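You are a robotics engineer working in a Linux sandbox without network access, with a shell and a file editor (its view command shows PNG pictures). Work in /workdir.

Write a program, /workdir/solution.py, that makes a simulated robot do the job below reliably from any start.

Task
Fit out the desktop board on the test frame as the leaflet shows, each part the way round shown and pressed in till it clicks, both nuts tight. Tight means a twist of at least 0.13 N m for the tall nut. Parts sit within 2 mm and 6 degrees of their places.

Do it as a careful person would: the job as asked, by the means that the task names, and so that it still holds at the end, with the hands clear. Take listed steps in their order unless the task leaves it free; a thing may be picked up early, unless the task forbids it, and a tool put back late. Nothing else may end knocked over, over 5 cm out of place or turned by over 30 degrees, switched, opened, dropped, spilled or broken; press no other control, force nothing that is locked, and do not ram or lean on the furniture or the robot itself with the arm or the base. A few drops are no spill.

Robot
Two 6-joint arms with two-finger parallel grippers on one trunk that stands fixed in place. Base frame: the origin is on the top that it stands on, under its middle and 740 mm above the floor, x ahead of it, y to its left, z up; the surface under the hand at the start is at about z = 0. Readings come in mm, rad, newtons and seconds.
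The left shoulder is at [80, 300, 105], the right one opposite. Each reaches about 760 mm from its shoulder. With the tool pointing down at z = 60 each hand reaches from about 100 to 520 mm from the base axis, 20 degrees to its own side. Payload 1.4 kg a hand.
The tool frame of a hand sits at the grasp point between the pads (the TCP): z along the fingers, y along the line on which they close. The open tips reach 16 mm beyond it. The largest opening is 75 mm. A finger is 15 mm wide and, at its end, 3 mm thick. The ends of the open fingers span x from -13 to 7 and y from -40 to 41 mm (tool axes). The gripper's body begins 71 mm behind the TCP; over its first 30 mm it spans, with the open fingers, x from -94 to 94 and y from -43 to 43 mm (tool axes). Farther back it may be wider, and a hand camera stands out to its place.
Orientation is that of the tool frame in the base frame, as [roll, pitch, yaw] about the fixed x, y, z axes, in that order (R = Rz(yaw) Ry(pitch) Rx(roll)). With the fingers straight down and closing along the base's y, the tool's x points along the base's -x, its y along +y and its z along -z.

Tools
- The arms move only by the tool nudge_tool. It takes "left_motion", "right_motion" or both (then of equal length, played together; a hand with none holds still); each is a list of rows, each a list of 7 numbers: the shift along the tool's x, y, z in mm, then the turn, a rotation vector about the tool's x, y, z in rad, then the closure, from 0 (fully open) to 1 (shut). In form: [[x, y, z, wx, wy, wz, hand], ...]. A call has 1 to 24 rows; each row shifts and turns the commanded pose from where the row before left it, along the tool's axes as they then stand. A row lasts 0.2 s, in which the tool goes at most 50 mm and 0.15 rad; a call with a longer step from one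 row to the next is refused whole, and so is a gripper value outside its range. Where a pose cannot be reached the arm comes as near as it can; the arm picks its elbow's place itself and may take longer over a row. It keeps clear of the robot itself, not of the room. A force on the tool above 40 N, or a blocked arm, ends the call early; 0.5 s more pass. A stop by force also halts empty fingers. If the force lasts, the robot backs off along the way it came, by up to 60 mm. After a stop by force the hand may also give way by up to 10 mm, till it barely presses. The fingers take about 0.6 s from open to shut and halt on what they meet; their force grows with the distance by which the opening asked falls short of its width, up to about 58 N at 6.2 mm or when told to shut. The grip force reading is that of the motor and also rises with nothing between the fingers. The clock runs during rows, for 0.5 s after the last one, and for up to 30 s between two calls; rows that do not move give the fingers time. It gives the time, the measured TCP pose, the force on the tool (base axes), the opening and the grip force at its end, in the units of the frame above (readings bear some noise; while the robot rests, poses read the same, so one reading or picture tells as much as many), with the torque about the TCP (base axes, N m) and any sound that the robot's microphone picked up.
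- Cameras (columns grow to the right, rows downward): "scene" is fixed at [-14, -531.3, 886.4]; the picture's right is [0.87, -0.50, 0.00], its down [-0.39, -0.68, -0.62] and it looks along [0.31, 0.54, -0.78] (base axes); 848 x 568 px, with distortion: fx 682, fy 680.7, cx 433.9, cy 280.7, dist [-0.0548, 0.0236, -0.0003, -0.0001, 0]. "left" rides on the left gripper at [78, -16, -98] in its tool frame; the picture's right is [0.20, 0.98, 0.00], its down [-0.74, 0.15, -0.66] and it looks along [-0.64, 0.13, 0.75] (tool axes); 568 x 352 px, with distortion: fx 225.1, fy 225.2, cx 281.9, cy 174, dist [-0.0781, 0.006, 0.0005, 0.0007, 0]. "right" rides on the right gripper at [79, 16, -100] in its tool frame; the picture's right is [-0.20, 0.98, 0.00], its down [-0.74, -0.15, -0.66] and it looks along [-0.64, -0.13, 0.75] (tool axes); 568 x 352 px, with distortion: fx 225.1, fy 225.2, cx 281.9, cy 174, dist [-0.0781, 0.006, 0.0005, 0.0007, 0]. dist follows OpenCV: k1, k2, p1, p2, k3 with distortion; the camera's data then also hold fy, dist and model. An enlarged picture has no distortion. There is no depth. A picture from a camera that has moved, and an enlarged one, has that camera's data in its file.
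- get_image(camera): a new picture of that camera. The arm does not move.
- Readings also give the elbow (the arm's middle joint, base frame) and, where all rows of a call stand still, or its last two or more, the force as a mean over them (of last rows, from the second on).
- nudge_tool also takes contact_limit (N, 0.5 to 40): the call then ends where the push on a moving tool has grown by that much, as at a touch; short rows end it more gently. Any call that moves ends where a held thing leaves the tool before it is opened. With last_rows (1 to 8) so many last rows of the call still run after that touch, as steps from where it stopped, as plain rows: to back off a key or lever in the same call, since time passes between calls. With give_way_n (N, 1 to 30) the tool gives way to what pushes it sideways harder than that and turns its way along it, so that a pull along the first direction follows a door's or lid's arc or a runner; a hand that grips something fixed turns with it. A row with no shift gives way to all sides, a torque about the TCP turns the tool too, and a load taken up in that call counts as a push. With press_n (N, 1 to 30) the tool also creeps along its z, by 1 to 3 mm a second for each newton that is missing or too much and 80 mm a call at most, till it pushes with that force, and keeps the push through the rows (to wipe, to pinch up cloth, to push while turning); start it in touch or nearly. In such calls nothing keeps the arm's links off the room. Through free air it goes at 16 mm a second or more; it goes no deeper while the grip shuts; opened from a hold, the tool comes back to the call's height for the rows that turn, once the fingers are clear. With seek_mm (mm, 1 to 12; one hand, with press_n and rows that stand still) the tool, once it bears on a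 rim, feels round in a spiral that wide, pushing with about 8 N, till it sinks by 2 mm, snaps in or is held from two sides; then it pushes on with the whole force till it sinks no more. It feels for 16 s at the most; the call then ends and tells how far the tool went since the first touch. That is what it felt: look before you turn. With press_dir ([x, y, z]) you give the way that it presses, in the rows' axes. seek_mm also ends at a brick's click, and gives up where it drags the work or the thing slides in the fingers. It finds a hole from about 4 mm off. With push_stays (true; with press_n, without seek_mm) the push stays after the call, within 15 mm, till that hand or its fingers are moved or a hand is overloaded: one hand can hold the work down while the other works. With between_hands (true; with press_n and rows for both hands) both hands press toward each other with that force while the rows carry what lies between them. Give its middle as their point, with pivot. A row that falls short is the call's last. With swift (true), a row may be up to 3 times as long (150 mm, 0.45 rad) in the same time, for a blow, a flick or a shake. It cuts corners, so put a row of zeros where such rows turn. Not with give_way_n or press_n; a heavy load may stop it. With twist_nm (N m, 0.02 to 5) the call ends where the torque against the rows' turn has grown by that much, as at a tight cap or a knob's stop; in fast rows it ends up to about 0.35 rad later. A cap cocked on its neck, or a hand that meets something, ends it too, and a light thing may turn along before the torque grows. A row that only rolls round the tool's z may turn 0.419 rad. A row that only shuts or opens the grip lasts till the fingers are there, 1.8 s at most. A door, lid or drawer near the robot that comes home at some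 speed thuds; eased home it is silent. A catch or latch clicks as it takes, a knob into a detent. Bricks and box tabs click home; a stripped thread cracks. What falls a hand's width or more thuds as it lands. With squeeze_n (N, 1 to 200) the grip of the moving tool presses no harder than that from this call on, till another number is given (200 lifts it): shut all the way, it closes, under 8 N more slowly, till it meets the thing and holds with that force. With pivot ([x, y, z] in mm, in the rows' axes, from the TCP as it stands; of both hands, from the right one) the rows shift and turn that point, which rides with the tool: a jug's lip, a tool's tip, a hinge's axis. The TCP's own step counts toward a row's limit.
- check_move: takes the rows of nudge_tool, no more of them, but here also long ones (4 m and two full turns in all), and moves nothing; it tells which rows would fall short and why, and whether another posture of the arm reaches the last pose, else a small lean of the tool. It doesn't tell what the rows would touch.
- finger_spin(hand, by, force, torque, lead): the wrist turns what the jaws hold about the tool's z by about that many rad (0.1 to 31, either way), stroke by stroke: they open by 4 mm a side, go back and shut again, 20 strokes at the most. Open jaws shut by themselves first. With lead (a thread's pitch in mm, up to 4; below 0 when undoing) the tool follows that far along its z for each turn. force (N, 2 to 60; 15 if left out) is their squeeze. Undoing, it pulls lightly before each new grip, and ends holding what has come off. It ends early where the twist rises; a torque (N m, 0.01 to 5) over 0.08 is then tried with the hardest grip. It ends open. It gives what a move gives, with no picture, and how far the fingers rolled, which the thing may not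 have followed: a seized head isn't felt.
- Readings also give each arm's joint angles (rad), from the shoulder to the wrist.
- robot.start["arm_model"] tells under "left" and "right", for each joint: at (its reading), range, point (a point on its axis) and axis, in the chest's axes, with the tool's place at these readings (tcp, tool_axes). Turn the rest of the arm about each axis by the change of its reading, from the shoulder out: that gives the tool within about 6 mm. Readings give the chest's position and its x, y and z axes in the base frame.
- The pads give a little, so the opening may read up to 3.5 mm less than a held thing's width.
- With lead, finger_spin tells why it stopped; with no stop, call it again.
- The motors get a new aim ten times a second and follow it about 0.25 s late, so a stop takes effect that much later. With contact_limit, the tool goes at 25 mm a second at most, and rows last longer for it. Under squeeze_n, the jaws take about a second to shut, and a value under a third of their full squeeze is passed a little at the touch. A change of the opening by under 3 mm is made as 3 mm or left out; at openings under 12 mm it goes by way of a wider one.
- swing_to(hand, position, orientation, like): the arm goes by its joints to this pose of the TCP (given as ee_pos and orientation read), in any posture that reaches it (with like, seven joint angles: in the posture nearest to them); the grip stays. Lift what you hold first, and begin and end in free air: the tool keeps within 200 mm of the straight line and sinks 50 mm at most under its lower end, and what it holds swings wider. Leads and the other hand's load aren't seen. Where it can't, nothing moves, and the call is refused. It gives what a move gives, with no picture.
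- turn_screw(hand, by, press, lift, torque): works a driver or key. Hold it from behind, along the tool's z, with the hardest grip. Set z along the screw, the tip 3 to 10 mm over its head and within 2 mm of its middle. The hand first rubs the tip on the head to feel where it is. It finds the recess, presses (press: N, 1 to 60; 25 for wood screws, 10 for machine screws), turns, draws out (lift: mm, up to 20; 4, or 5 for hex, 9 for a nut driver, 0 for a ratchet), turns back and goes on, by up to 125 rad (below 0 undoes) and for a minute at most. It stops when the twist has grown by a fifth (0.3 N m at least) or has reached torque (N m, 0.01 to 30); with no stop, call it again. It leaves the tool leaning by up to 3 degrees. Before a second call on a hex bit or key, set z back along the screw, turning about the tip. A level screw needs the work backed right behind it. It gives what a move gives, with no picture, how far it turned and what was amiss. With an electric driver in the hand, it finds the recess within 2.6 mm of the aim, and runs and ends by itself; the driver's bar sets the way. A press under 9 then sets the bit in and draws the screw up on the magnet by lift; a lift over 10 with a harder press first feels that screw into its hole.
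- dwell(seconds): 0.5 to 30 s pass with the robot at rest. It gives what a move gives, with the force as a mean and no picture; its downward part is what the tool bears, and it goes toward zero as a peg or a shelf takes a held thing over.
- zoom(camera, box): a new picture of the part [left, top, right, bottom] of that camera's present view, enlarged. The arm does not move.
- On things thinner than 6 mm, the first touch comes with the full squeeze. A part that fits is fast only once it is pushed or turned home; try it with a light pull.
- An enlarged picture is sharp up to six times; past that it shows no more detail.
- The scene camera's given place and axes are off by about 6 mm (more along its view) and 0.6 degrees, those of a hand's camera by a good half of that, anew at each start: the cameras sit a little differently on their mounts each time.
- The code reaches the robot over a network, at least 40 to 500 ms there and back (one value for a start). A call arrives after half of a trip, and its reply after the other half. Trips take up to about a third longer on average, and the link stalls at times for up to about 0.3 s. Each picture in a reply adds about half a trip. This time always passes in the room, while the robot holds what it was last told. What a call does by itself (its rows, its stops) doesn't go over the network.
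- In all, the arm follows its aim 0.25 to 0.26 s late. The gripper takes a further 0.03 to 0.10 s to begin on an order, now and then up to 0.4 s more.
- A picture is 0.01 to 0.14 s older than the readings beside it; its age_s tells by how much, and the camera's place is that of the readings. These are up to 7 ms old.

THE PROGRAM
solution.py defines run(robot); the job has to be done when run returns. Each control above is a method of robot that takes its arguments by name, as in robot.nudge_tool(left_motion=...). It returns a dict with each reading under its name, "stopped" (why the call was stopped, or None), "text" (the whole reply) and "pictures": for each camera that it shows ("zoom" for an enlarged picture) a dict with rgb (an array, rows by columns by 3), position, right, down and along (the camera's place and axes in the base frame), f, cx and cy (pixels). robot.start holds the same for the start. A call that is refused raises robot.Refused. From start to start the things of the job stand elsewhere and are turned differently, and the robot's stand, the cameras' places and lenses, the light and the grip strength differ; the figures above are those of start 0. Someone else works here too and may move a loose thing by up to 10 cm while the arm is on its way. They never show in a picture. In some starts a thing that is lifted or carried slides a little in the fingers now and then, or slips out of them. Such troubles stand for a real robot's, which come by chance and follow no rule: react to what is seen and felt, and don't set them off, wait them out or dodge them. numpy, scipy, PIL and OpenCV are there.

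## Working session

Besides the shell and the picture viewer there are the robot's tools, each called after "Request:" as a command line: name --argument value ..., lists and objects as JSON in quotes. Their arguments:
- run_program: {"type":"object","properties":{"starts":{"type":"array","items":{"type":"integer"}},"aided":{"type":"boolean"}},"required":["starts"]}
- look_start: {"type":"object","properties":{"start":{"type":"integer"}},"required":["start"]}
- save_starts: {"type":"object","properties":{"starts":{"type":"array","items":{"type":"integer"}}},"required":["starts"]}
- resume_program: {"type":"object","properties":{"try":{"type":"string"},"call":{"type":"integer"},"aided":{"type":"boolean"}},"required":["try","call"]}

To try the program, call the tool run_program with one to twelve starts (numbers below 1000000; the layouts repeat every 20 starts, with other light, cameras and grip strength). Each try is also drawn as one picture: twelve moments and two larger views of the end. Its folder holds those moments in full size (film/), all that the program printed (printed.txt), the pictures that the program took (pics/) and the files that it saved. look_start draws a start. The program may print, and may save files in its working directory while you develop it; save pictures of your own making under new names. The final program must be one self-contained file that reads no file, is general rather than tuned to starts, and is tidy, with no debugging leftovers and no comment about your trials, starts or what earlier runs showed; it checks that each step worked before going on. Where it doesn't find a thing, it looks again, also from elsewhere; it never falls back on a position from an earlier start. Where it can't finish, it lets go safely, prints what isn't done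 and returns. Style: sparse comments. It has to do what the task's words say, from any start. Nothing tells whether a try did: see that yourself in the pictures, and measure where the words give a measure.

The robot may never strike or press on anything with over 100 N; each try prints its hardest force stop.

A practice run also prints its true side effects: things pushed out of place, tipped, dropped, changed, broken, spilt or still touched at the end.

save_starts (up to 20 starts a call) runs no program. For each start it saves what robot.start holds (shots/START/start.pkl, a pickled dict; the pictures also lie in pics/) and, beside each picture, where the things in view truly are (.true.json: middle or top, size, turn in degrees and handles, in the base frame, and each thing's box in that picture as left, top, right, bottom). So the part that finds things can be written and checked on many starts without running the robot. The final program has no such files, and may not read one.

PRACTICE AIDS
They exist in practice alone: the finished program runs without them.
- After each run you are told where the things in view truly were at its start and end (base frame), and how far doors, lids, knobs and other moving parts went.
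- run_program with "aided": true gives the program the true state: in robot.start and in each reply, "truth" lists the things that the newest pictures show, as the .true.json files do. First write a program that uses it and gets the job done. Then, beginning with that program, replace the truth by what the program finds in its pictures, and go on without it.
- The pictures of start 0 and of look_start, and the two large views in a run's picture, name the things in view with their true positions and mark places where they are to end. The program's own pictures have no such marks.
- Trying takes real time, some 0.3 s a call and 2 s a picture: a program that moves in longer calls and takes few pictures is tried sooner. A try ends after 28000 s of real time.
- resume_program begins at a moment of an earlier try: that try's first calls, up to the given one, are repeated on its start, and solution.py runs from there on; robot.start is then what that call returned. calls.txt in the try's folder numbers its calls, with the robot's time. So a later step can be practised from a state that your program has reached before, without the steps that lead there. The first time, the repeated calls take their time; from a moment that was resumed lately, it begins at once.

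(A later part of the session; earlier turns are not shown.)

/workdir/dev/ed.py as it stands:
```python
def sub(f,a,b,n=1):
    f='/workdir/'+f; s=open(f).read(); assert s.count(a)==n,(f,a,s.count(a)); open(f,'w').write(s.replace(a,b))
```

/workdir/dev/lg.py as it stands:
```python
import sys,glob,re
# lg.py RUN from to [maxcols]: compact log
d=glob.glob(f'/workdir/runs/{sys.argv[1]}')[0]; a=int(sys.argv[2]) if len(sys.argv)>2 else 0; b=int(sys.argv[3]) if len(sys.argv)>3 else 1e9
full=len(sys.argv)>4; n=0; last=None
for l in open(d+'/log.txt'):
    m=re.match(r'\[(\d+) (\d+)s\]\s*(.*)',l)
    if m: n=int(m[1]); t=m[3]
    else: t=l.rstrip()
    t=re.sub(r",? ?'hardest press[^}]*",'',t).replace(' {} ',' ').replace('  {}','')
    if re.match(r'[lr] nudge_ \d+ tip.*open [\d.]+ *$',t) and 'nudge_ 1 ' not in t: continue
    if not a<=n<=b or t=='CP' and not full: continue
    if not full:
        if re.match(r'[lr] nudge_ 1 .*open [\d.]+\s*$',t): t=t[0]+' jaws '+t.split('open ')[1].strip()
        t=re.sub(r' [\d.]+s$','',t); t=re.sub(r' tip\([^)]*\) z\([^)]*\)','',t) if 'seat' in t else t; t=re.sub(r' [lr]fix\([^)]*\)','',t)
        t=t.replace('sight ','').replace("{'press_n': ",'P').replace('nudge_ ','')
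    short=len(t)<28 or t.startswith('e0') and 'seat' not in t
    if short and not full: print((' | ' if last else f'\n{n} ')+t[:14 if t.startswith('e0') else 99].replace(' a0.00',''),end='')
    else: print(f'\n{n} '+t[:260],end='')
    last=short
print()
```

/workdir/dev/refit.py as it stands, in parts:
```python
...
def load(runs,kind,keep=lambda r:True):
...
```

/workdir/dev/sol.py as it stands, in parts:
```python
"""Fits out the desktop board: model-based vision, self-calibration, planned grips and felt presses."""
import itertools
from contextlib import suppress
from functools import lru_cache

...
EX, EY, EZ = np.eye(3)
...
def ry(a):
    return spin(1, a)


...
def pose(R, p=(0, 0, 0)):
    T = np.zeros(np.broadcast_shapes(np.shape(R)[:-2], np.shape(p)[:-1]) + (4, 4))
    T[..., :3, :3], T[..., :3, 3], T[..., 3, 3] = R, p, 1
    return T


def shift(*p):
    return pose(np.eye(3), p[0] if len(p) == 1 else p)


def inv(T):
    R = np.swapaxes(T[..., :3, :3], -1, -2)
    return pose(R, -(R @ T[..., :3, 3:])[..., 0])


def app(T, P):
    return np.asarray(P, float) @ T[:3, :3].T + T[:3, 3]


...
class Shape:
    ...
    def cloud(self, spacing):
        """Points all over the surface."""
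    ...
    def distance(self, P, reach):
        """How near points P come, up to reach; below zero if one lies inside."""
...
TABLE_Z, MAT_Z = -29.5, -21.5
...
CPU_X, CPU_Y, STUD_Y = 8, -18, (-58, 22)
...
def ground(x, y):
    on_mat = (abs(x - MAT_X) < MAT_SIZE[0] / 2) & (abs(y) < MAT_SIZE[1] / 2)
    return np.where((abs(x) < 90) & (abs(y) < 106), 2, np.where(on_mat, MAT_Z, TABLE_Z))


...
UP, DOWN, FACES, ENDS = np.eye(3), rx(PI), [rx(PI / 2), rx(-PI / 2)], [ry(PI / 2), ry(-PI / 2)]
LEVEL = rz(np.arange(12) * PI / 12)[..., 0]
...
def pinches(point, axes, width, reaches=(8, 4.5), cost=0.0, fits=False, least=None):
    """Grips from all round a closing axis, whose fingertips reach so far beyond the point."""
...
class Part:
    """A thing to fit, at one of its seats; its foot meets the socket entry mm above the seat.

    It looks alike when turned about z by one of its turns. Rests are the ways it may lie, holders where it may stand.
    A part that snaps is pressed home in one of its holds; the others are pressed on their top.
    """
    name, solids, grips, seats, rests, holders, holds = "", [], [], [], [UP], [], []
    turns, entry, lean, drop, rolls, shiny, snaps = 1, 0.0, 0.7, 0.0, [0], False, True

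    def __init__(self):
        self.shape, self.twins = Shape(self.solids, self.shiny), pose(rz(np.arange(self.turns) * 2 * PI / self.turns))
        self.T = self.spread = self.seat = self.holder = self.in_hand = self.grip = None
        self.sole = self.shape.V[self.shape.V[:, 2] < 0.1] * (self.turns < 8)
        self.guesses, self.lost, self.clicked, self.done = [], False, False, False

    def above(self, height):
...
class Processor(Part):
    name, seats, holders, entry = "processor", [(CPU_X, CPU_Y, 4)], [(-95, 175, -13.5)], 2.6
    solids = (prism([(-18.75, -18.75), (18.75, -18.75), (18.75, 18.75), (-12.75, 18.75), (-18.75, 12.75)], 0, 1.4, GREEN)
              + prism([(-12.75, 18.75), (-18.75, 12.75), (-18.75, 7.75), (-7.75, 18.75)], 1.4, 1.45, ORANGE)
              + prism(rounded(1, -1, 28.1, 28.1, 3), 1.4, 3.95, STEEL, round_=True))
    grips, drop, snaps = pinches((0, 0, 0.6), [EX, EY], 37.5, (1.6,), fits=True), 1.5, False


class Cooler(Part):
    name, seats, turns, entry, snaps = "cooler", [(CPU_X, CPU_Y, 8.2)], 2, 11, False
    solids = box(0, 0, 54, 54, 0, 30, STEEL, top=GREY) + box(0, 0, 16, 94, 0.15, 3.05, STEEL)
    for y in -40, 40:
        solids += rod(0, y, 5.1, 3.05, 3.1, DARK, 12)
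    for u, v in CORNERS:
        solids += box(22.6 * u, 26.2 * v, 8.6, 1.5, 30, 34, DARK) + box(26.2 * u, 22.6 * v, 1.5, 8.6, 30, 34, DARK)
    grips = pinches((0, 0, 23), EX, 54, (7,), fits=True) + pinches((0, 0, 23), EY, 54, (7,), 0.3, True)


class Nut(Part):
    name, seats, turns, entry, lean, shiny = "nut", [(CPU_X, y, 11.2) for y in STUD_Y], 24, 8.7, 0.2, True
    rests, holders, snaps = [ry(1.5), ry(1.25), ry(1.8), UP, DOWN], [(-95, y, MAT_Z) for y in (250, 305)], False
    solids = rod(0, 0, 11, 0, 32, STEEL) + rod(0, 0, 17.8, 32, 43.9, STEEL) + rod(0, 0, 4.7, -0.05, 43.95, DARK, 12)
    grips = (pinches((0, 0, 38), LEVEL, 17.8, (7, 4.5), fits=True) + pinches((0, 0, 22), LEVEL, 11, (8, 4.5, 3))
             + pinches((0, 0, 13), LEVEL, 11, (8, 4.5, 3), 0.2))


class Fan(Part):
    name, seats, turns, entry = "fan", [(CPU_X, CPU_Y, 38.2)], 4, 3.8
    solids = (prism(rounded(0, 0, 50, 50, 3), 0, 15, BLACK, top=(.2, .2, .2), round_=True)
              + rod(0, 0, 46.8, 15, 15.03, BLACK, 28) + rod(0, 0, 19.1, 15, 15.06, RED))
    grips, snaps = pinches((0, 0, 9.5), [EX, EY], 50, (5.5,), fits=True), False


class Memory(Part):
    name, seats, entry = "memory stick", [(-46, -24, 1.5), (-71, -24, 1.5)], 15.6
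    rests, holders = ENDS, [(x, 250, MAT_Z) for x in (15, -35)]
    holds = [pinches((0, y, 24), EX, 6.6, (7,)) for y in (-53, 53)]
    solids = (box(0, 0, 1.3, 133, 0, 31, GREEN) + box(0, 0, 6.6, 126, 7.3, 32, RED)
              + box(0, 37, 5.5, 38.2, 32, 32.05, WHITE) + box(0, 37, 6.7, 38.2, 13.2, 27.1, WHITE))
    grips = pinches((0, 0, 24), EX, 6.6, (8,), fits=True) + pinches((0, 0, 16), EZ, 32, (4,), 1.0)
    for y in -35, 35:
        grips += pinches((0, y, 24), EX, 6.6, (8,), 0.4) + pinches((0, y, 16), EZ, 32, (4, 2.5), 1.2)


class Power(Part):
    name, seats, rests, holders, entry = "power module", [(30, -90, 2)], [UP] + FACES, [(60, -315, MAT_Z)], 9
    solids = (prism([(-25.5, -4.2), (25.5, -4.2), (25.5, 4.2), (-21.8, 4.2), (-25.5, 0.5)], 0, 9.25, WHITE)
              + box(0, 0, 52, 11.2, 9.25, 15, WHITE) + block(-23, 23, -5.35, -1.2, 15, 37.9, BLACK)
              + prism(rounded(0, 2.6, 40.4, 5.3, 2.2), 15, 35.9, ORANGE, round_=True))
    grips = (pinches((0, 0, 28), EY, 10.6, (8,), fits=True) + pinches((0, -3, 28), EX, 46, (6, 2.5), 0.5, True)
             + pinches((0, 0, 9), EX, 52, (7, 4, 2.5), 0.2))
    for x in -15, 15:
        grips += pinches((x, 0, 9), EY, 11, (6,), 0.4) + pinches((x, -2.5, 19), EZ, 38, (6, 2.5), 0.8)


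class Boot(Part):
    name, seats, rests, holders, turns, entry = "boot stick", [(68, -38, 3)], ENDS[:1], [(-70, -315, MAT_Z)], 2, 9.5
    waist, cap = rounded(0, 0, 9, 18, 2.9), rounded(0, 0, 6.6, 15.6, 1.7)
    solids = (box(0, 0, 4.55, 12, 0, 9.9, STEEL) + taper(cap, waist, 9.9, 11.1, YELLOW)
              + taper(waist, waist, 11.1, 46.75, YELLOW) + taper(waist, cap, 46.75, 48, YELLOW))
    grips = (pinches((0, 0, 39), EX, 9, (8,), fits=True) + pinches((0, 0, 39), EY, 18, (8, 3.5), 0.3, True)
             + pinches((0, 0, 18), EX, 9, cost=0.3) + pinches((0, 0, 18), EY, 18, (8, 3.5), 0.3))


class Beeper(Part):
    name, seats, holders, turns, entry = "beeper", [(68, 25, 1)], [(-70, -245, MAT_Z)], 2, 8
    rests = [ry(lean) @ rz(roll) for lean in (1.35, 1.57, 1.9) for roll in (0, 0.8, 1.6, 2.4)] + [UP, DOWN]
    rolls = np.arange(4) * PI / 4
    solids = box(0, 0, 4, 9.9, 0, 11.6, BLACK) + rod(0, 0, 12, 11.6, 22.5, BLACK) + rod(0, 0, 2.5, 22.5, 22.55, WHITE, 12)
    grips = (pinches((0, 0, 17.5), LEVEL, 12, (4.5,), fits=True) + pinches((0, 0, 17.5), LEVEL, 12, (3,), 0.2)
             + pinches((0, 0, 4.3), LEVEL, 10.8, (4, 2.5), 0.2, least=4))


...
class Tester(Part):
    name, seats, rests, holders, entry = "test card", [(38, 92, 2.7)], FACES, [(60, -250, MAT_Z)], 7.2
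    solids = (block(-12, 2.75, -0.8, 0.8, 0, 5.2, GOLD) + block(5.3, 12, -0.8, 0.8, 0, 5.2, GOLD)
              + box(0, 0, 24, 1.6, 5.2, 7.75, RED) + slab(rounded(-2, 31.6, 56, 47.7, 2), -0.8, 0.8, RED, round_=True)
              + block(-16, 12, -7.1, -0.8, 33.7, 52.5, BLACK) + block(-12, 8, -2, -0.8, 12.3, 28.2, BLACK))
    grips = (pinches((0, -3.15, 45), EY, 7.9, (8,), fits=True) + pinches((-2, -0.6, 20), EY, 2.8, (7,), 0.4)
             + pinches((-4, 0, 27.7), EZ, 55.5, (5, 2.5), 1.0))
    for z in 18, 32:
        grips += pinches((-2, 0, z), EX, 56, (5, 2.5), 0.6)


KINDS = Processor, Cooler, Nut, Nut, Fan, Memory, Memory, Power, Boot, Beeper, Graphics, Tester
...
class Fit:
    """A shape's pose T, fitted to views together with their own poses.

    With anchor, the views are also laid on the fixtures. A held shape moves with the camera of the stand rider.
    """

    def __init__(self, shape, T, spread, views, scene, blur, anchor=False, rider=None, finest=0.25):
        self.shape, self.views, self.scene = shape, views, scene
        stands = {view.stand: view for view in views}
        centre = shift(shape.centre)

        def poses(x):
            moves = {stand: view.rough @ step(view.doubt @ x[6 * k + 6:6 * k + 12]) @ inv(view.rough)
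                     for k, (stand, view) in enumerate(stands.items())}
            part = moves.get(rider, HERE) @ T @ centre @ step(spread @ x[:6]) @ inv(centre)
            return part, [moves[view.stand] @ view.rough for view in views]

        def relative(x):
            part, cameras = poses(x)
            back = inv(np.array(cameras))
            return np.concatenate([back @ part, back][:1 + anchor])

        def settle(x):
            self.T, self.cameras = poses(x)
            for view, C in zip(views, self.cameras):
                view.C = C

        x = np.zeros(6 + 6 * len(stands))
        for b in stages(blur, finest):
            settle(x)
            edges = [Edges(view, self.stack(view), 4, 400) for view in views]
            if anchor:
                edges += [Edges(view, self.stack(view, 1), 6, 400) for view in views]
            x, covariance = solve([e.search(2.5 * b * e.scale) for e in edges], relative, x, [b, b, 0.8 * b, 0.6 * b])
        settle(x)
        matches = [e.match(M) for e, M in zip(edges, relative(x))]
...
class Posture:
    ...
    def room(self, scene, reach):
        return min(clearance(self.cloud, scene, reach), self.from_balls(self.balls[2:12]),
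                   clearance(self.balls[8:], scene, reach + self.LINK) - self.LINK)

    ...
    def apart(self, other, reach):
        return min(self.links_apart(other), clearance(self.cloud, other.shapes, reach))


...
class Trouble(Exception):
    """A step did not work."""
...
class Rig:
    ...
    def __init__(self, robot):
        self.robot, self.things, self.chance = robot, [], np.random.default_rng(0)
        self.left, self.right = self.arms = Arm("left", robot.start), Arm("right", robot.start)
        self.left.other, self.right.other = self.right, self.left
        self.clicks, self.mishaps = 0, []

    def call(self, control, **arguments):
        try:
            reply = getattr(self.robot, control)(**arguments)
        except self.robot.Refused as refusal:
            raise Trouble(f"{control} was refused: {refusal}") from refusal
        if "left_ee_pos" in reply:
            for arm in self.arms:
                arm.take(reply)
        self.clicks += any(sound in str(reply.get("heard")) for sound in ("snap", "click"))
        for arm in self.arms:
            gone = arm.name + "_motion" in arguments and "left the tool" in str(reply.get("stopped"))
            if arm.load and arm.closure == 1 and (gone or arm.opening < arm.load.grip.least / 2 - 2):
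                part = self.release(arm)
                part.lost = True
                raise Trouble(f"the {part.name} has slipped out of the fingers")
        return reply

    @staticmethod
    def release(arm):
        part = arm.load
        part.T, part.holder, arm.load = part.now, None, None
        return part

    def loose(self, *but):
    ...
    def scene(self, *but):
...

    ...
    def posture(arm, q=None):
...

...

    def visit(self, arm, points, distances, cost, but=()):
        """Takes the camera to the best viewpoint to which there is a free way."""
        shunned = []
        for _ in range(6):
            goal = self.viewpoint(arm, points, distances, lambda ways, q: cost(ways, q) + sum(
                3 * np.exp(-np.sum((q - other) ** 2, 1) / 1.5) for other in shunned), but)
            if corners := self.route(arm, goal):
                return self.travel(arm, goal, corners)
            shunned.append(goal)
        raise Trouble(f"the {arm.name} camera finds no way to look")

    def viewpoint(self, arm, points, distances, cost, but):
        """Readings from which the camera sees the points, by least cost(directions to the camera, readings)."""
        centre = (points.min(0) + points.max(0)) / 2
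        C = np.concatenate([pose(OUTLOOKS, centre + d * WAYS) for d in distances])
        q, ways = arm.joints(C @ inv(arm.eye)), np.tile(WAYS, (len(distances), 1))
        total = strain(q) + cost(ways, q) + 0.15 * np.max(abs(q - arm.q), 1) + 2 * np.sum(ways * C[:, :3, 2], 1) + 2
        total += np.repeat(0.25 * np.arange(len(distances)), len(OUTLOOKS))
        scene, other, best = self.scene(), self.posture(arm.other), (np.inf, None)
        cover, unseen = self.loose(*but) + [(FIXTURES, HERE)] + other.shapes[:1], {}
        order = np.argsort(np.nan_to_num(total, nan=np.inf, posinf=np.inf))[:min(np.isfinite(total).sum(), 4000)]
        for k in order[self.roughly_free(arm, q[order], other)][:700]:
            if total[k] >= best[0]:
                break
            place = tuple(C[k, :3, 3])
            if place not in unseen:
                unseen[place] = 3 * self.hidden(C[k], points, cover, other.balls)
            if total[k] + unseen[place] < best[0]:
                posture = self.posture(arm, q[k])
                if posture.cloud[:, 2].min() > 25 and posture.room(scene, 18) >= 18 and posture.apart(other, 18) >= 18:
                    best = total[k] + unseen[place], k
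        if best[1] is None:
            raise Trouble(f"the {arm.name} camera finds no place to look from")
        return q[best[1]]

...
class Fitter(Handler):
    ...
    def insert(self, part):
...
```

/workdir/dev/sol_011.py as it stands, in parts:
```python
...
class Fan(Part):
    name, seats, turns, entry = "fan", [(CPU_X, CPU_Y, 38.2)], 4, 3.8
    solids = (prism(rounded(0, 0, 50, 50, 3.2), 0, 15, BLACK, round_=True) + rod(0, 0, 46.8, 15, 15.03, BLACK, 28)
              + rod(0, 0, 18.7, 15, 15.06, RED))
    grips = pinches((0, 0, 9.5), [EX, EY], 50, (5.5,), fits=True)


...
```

View /tmp/a.png

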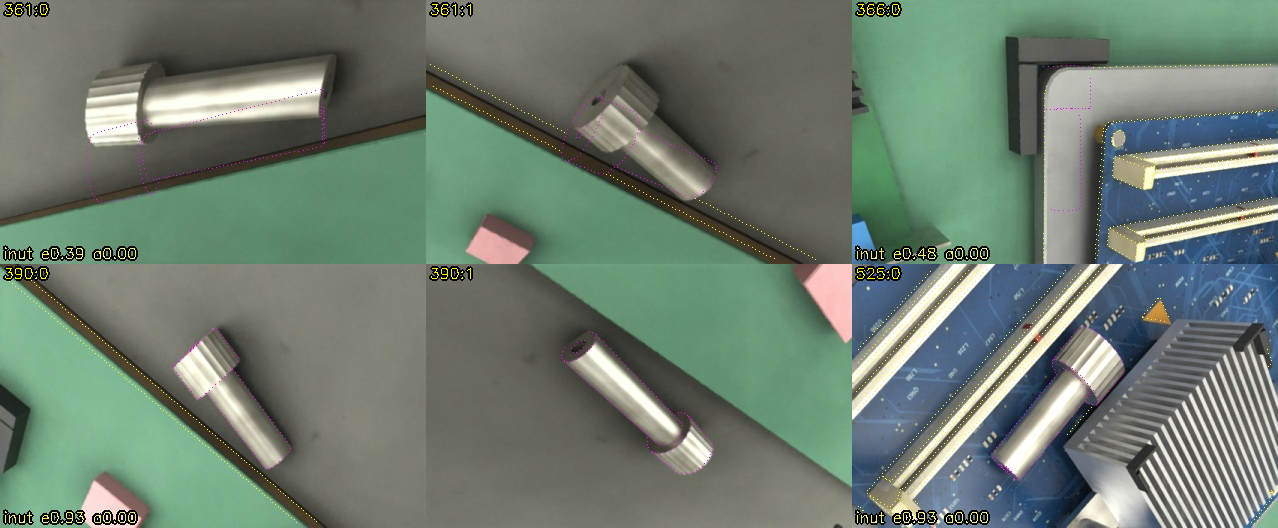

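```bash
cd /workdir; python3 dev/lg.py 022_start1 612 663 | cut -c1-150 | tail -22; grep -h "inspect nut" runs/022_start[014]/log.txt | cut -c1-90; grep "sight" runs/022_start1/log.txt | grep seat | awk '{print $1,$5}' | sed 's/\[//; s/a0\.//' | awk '$2>0{b=int($1/100); s[b]+=$2; n[b]++} END{for(i=0;i<22;i++) if(n[i]) printf "%d:%d ",i,s[i]/n[i]; print ""}'
```

```text
612 plan fan 0.2 ['l tip(-3 0 4) z(-0.5 0.0 -0.9) w50']
612 -- hover fan
614 e0.68 a0.00 c0.64 seat(-3.2 0.6 30.8 -0.1 0.7 -0.7)
620 e0.74 a0.85 c0.69 seat(-1.3 -0.3 9.0 0.2 0.4 -0.3)
625 e0.73 a0.85 c0.66 seat(-0.6 0.1 6.0 -0.1 0.0 0.4)
630 e0.73 a0.85 c0.69 seat(0.1 0.0 9.1 -0.1 0.0 0.3)
631 l 7 P6} tip (8.9 -21.2 42.1) F (4 -4 5) open 49.2  
635 e0.66 a0.85 c0.67 seat(0.2 -0.1 1.0 -0.4 -0.2 0.4)
636 l 8 P14} tip (7.2 -22.0 40.7) F (2 -0 14) open 49.2  
637 l 8 P22} tip (6.6 -22.9 38.7) F (-3 6 21) open 49.2  
638 l 8 P30} tip (5.2 -21.4 30.6) F (-2 8 28) open 49.2  
639 l 6 P1} tip (6.9 -23.3 42.1) F (-5 9 10) open 49.2  
639 -- let_go fan | l jaws 66.0
645 e0.72 a0.86 c0.73 seat(0.1 -0.4 0.9 0.5 -0.0 -0.1)
645 -- poke fan | r jaws 0.0
650 e0.76 a0.88 c0.80 seat(-0.1 -0.5 1.3 0.5 -0.0 0.2)
653 e0.71 a0.85 c0.81 seat(-0.5 -0.7 1.6 0.3 0.2 0.3)
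655 r 8 P14} tip (8.9 -19.7 51.4) F (1 1 14) open 0.0  
656 r 8 P22} tip (8.8 -19.7 49.9) F (2 1 21) open 0.0  {'heard': 'snap'}
657 r 6 P1} tip (9.3 -19.3 51.8) F (-4 -2 5) open 0.0  
663 e0.70 a0.86 c0.72 seat(0.0 -0.1 -0.2 0.5 -0.0 0.0)
663 ## ok fan 0.1 0.0 0.5 | ## > memory stick
[250 407s] inspect nut e0.92 c0.61 at (-112.8 298.9 -16.0) z (-0.37 -0.93 0.10) 0.9s
[413 753s] inspect nut e0.54 c0.71 at (-94.9 -74.2 -11.4) z (0.06 -1.00 -0.03) 1.0s
[418 767s] inspect nut e0.54 c0.56 at (-165.6 198.7 -17.5) z (0.73 0.67 0.10) 0.9s
[422 772s] inspect nut e0.79 c0.65 at (-133.2 227.8 -9.5) z (-0.74 -0.62 -0.25) 0.6s
[196 281s] inspect nut e0.88 c0.58 at (-118.1 425.8 -23.1) z (-0.78 -0.62 0.08) 0.8s
[379 609s] inspect nut e0.67 c0.57 at (-164.2 296.3 -21.8) z (-0.08 0.99 0.09) 0.7s
[384 617s] inspect nut e0.36 c0.70 at (-56.4 -111.6 -4.2) z (-0.97 -0.00 -0.26) 0.9s
[389 627s] inspect nut e0.39 c0.40 at (-139.2 319.6 -19.9) z (0.04 -0.99 -0.12) 0.8s
[393 634s] inspect nut e0.36 c0.53 at (-169.5 340.4 -15.2) z (0.18 -0.97 -0.14) 0.7s
[572 988s] inspect nut e0.89 c0.64 at (8.3 21.1 12.2) z (-0.00 -0.00 1.00) 0.7s
[190 262s] inspect nut e0.90 c0.61 at (-187.6 196.7 -24.8) z (0.45 0.89 0.10) 1.0s
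[358 550s] inspect nut e0.92 c0.62 at (-111.0 289.8 -17.5) z (-0.94 -0.32 0.10) 0.8s
0:75 1:81 2:84 3:80 4:88 5:90 6:85 7:80 8:81 9:81 10:82 11:81 12:65 13:50 14:65 15:68 16:66 17:71 18:73 19:76 20:76 21:78 
```

```bash
cd /workdir; cp dev/sol.py dev/sol_022.py; python3 - <<'EOF'
import sys; sys.path.insert(0,'dev')
from ed import sub
# ---- rig
G='src/g_rig.py'
sub(G,'''        self.clicks, self.mishaps = 0, []
''','''        self.current, self.mishaps = None, []
''')
sub(G,'''        self.clicks += any(sound in str(reply.get("heard")) for sound in ("snap", "click"))
        for arm in self.arms:
            gone = arm.name + "_motion" in arguments and "left the tool" in str(reply.get("stopped"))
            if arm.load and arm.closure == 1 and (gone or arm.opening < arm.load.grip.least / 2 - 2):
                part = self.release(arm)
                part.lost = True
                raise Trouble(f"the {part.name} has slipped out of the fingers")
        return reply

    @staticmethod
    def release(arm):
        part = arm.load
        part.T, part.holder, arm.load = part.now, None, None
        return part
''','''        for sound in re.findall("snap|click|pop", str(reply.get("heard"))):
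            if self.current:
                self.current.clicked = sound != "pop"
        for arm in self.arms:
            gone = arm.name + "_motion" in arguments and "left the tool" in str(reply.get("stopped"))
            if arm.load and arm.closure == 1 and (gone or arm.opening < arm.load.grip.least / 2 - 2):
                part = self.release(arm)
                part.lost = not part.planted
                raise Trouble(f"the {part.name} has slipped out of the fingers")
        if "would meet" in reply.get("text", ""):
            raise Trouble("an arm is in the way")
        return reply

    @staticmethod
    def release(arm):
        part = arm.load
        part.T, part.holder, arm.load = part.T if part.planted else part.now, None, None
        return part
''')
sub(G,'''    def visit(self, arm, points, distances, cost, but=()):
        """Takes the camera to the best viewpoint to which there is a free way."""
        shunned = []
        for _ in range(6):
            goal = self.viewpoint(arm, points, distances, lambda ways, q: cost(ways, q) + sum(
                3 * np.exp(-np.sum((q - other) ** 2, 1) / 1.5) for other in shunned), but)
''','''    def visit(self, arm, points, distances, cost, but=(), later=None):
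        """Takes the camera to the best viewpoint with a free way, also clear of the other arm's later readings."""
        shunned, others = [], [self.posture(arm.other, q) for q in (later, None)]
        for _ in range(6):
            goal = self.viewpoint(arm, points, distances, lambda ways, q: cost(ways, q) + sum(
                3 * np.exp(-np.sum((q - other) ** 2, 1) / 1.5) for other in shunned), but, others)
''')
sub(G,"def viewpoint(self, arm, points, distances, cost, but):","def viewpoint(self, arm, points, distances, cost, but, others):")
sub(G,"scene, other, best = self.scene(), self.posture(arm.other), (np.inf, None)","scene, other, best = self.scene(), others[0], (np.inf, None)")
sub(G,'''                if posture.cloud[:, 2].min() > 25 and posture.room(scene, 18) >= 18 and posture.apart(other, 18) >= 18:
''','''                if (posture.cloud[:, 2].min() > 25 and posture.room(scene, 18) >= 18
                        and all(posture.apart(other, 18) >= 18 for other in others)):
''')
sub('src/a_geom.py','import itertools\n','import itertools\nimport re\n')
# ---- models
sub('src/b_models.py','''    return np.where((abs(x) < 90) & (abs(y) < 106), 2, np.where(on_mat, MAT_Z, TABLE_Z))''',
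'''    return np.select([(abs(x) < 87) & (abs(y) < 103), (abs(x) < 102) & (abs(y) < 120), on_mat], [2, -8, MAT_Z], TABLE_Z)''')
C='src/c_parts.py'
sub(C,'''    A part that snaps is pressed home in one of its holds; the others are pressed on their top.
''','''    It is pushed in with up to first_push N as it is carried, and then in its holds or, without any, on its top.
''')
sub(C,"turns, entry, lean, drop, rolls, shiny, snaps = 1, 0.0, 0.7, 0.0, [0], False, True","turns, entry, lean, drop, rolls, shiny, snaps, first_push = 1, 0.0, 0.7, 0.0, [0], False, True, 36")
sub(C,"self.guesses, self.lost, self.clicked, self.done = [], False, False, False","self.guesses = []\n        self.lost = self.planted = self.clicked = self.done = False")
sub(C,'grips, drop, snaps = pinches((0, 0, 0.6), [EX, EY], 37.5, (1.6,), fits=True), 1.5, False','grips, drop, snaps, first_push = pinches((0, 0, 0.6), [EX, EY], 37.5, (1.6,), fits=True), 1.5, False, 0')
sub(C,'name, seats, turns, entry, snaps = "cooler", [(CPU_X, CPU_Y, 8.2)], 2, 11, False','name, seats, turns, entry, snaps, first_push = "cooler", [(CPU_X, CPU_Y, 8.2)], 2, 11, False, 14')
sub(C,'''    rests, holders, snaps = [ry(1.5), ry(1.25), ry(1.8), UP, DOWN], [(-95, y, MAT_Z) for y in (250, 305)], False''','''    rests, holders, first_push = [ry(1.5), ry(1.25), ry(1.8), UP, DOWN], [(-95, y, MAT_Z) for y in (250, 305)], 0''')
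sub(C,'''    grips = (pinches((0, 0, 38), LEVEL, 17.8, (7, 4.5), fits=True) + pinches((0, 0, 22), LEVEL, 11, (8, 4.5, 3))
             + pinches((0, 0, 13), LEVEL, 11, (8, 4.5, 3), 0.2))
''','''    grips = pinches((0, 0, 38), LEVEL, 17.8, (7, 4.5), fits=True)
    for z in 22, 13, 5:
        grips += pinches((0, 0, z), LEVEL, 11, (8, 4.5, 3), (22 - z) / 30)
''')
sub(C,'name, seats, turns, entry = "fan", [(CPU_X, CPU_Y, 38.2)], 4, 3.8','name, seats, turns, entry, first_push = "fan", [(CPU_X, CPU_Y, 38.2)], 4, 3.8, 22')
sub(C,'grips, snaps = pinches((0, 0, 9.5), [EX, EY], 50, (5.5,), fits=True), False','grips = pinches((0, 0, 9.5), [EX, EY], 50, (5.5,), fits=True)')
sub(C,'name, seats, entry = "memory stick", [(-46, -24, 1.5), (-71, -24, 1.5)], 15.6','name, seats, entry, first_push = "memory stick", [(-46, -24, 1.5), (-71, -24, 1.5)], 15.6, 14')
sub(C,'''pinches((x, -2.5, 19), EZ, 38, (6, 2.5), 0.8)
''','''pinches((x, -2.5, 19), EZ, 38, (6, 2.5), 0.8)
    holds = [[grip for grip in grips if grip.fits]]
''')
sub(C,'''pinches((0, 0, 18), EY, 18, (8, 3.5), 0.3))
''','''pinches((0, 0, 18), EY, 18, (8, 3.5), 0.3))
    holds = [[grip for grip in grips if grip.fits]]
''')
sub(C,'[(68, 25, 1)], [(-70, -245, MAT_Z)], 2, 8','[(68, 25, 2)], [(-70, -245, MAT_Z)], 2, 7')
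sub(C,'''        grips += pinches((-2, 0, z), EX, 56, (5, 2.5), 0.6)
''','''        grips += pinches((-2, 0, z), EX, 56, (5, 2.5), 0.6)
    holds = [[grip for grip in grips if grip.fits]]
''')
# ---- fit with a depth nuisance
E='src/e_find.py'
sub(E,'''    With anchor, the views are also laid on the fixtures. A held shape moves with the camera of the stand rider.
''','''    With anchor, the views are also laid on the fixtures. A held shape moves with the camera of the stand rider.
    Blur makes small things seem bigger or smaller, so each stand may misjudge the shape's distance.
''')
sub(E,'''        centre = shift(shape.centre)

''','''        centre = shift(shape.centre)
        rays = np.array([app(inv(view.rough) @ T, shape.centre) for view in views]) * 0.5 / shape.radius
        depths = [6 + 6 * len(stands) + list(stands).index(view.stand) for view in views]

''')
sub(E,"return np.concatenate([back @ part, back][:1 + anchor])","return np.concatenate([pose(UP, rays * x[depths, None]) @ back @ part, back][:1 + anchor])")
sub(E,"x = np.zeros(6 + 6 * len(stands))","x = np.zeros(6 + 7 * len(stands))")
EOF
grep -n "clicks" src/*.py
```

```text
src/k_fit.py:75:        """Presses ever harder till the part clicks, and takes the push off again."""
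src/k_fit.py:76:        clicks = self.clicks
src/k_fit.py:78:            if force <= most and self.clicks == clicks:
src/k_fit.py:81:            if self.clicks > clicks or norm(arm.force) > 37:
src/k_fit.py:84:        part.clicked |= self.clicks > clicks
```

```bash
cd /workdir; ls; wc -l src/*.py
```

```text
dev
pics
runs
shots
solution.py
src
start0
   248 src/a_geom.py
   126 src/b_models.py
   170 src/c_parts.py
   239 src/d_vision.py
   228 src/e_find.py
   172 src/f_arm.py
   252 src/g_rig.py
    95 src/h_survey.py
   160 src/i_plan.py
   162 src/j_handle.py
   168 src/k_fit.py
   223 src/l_job.py
  2243 total
```

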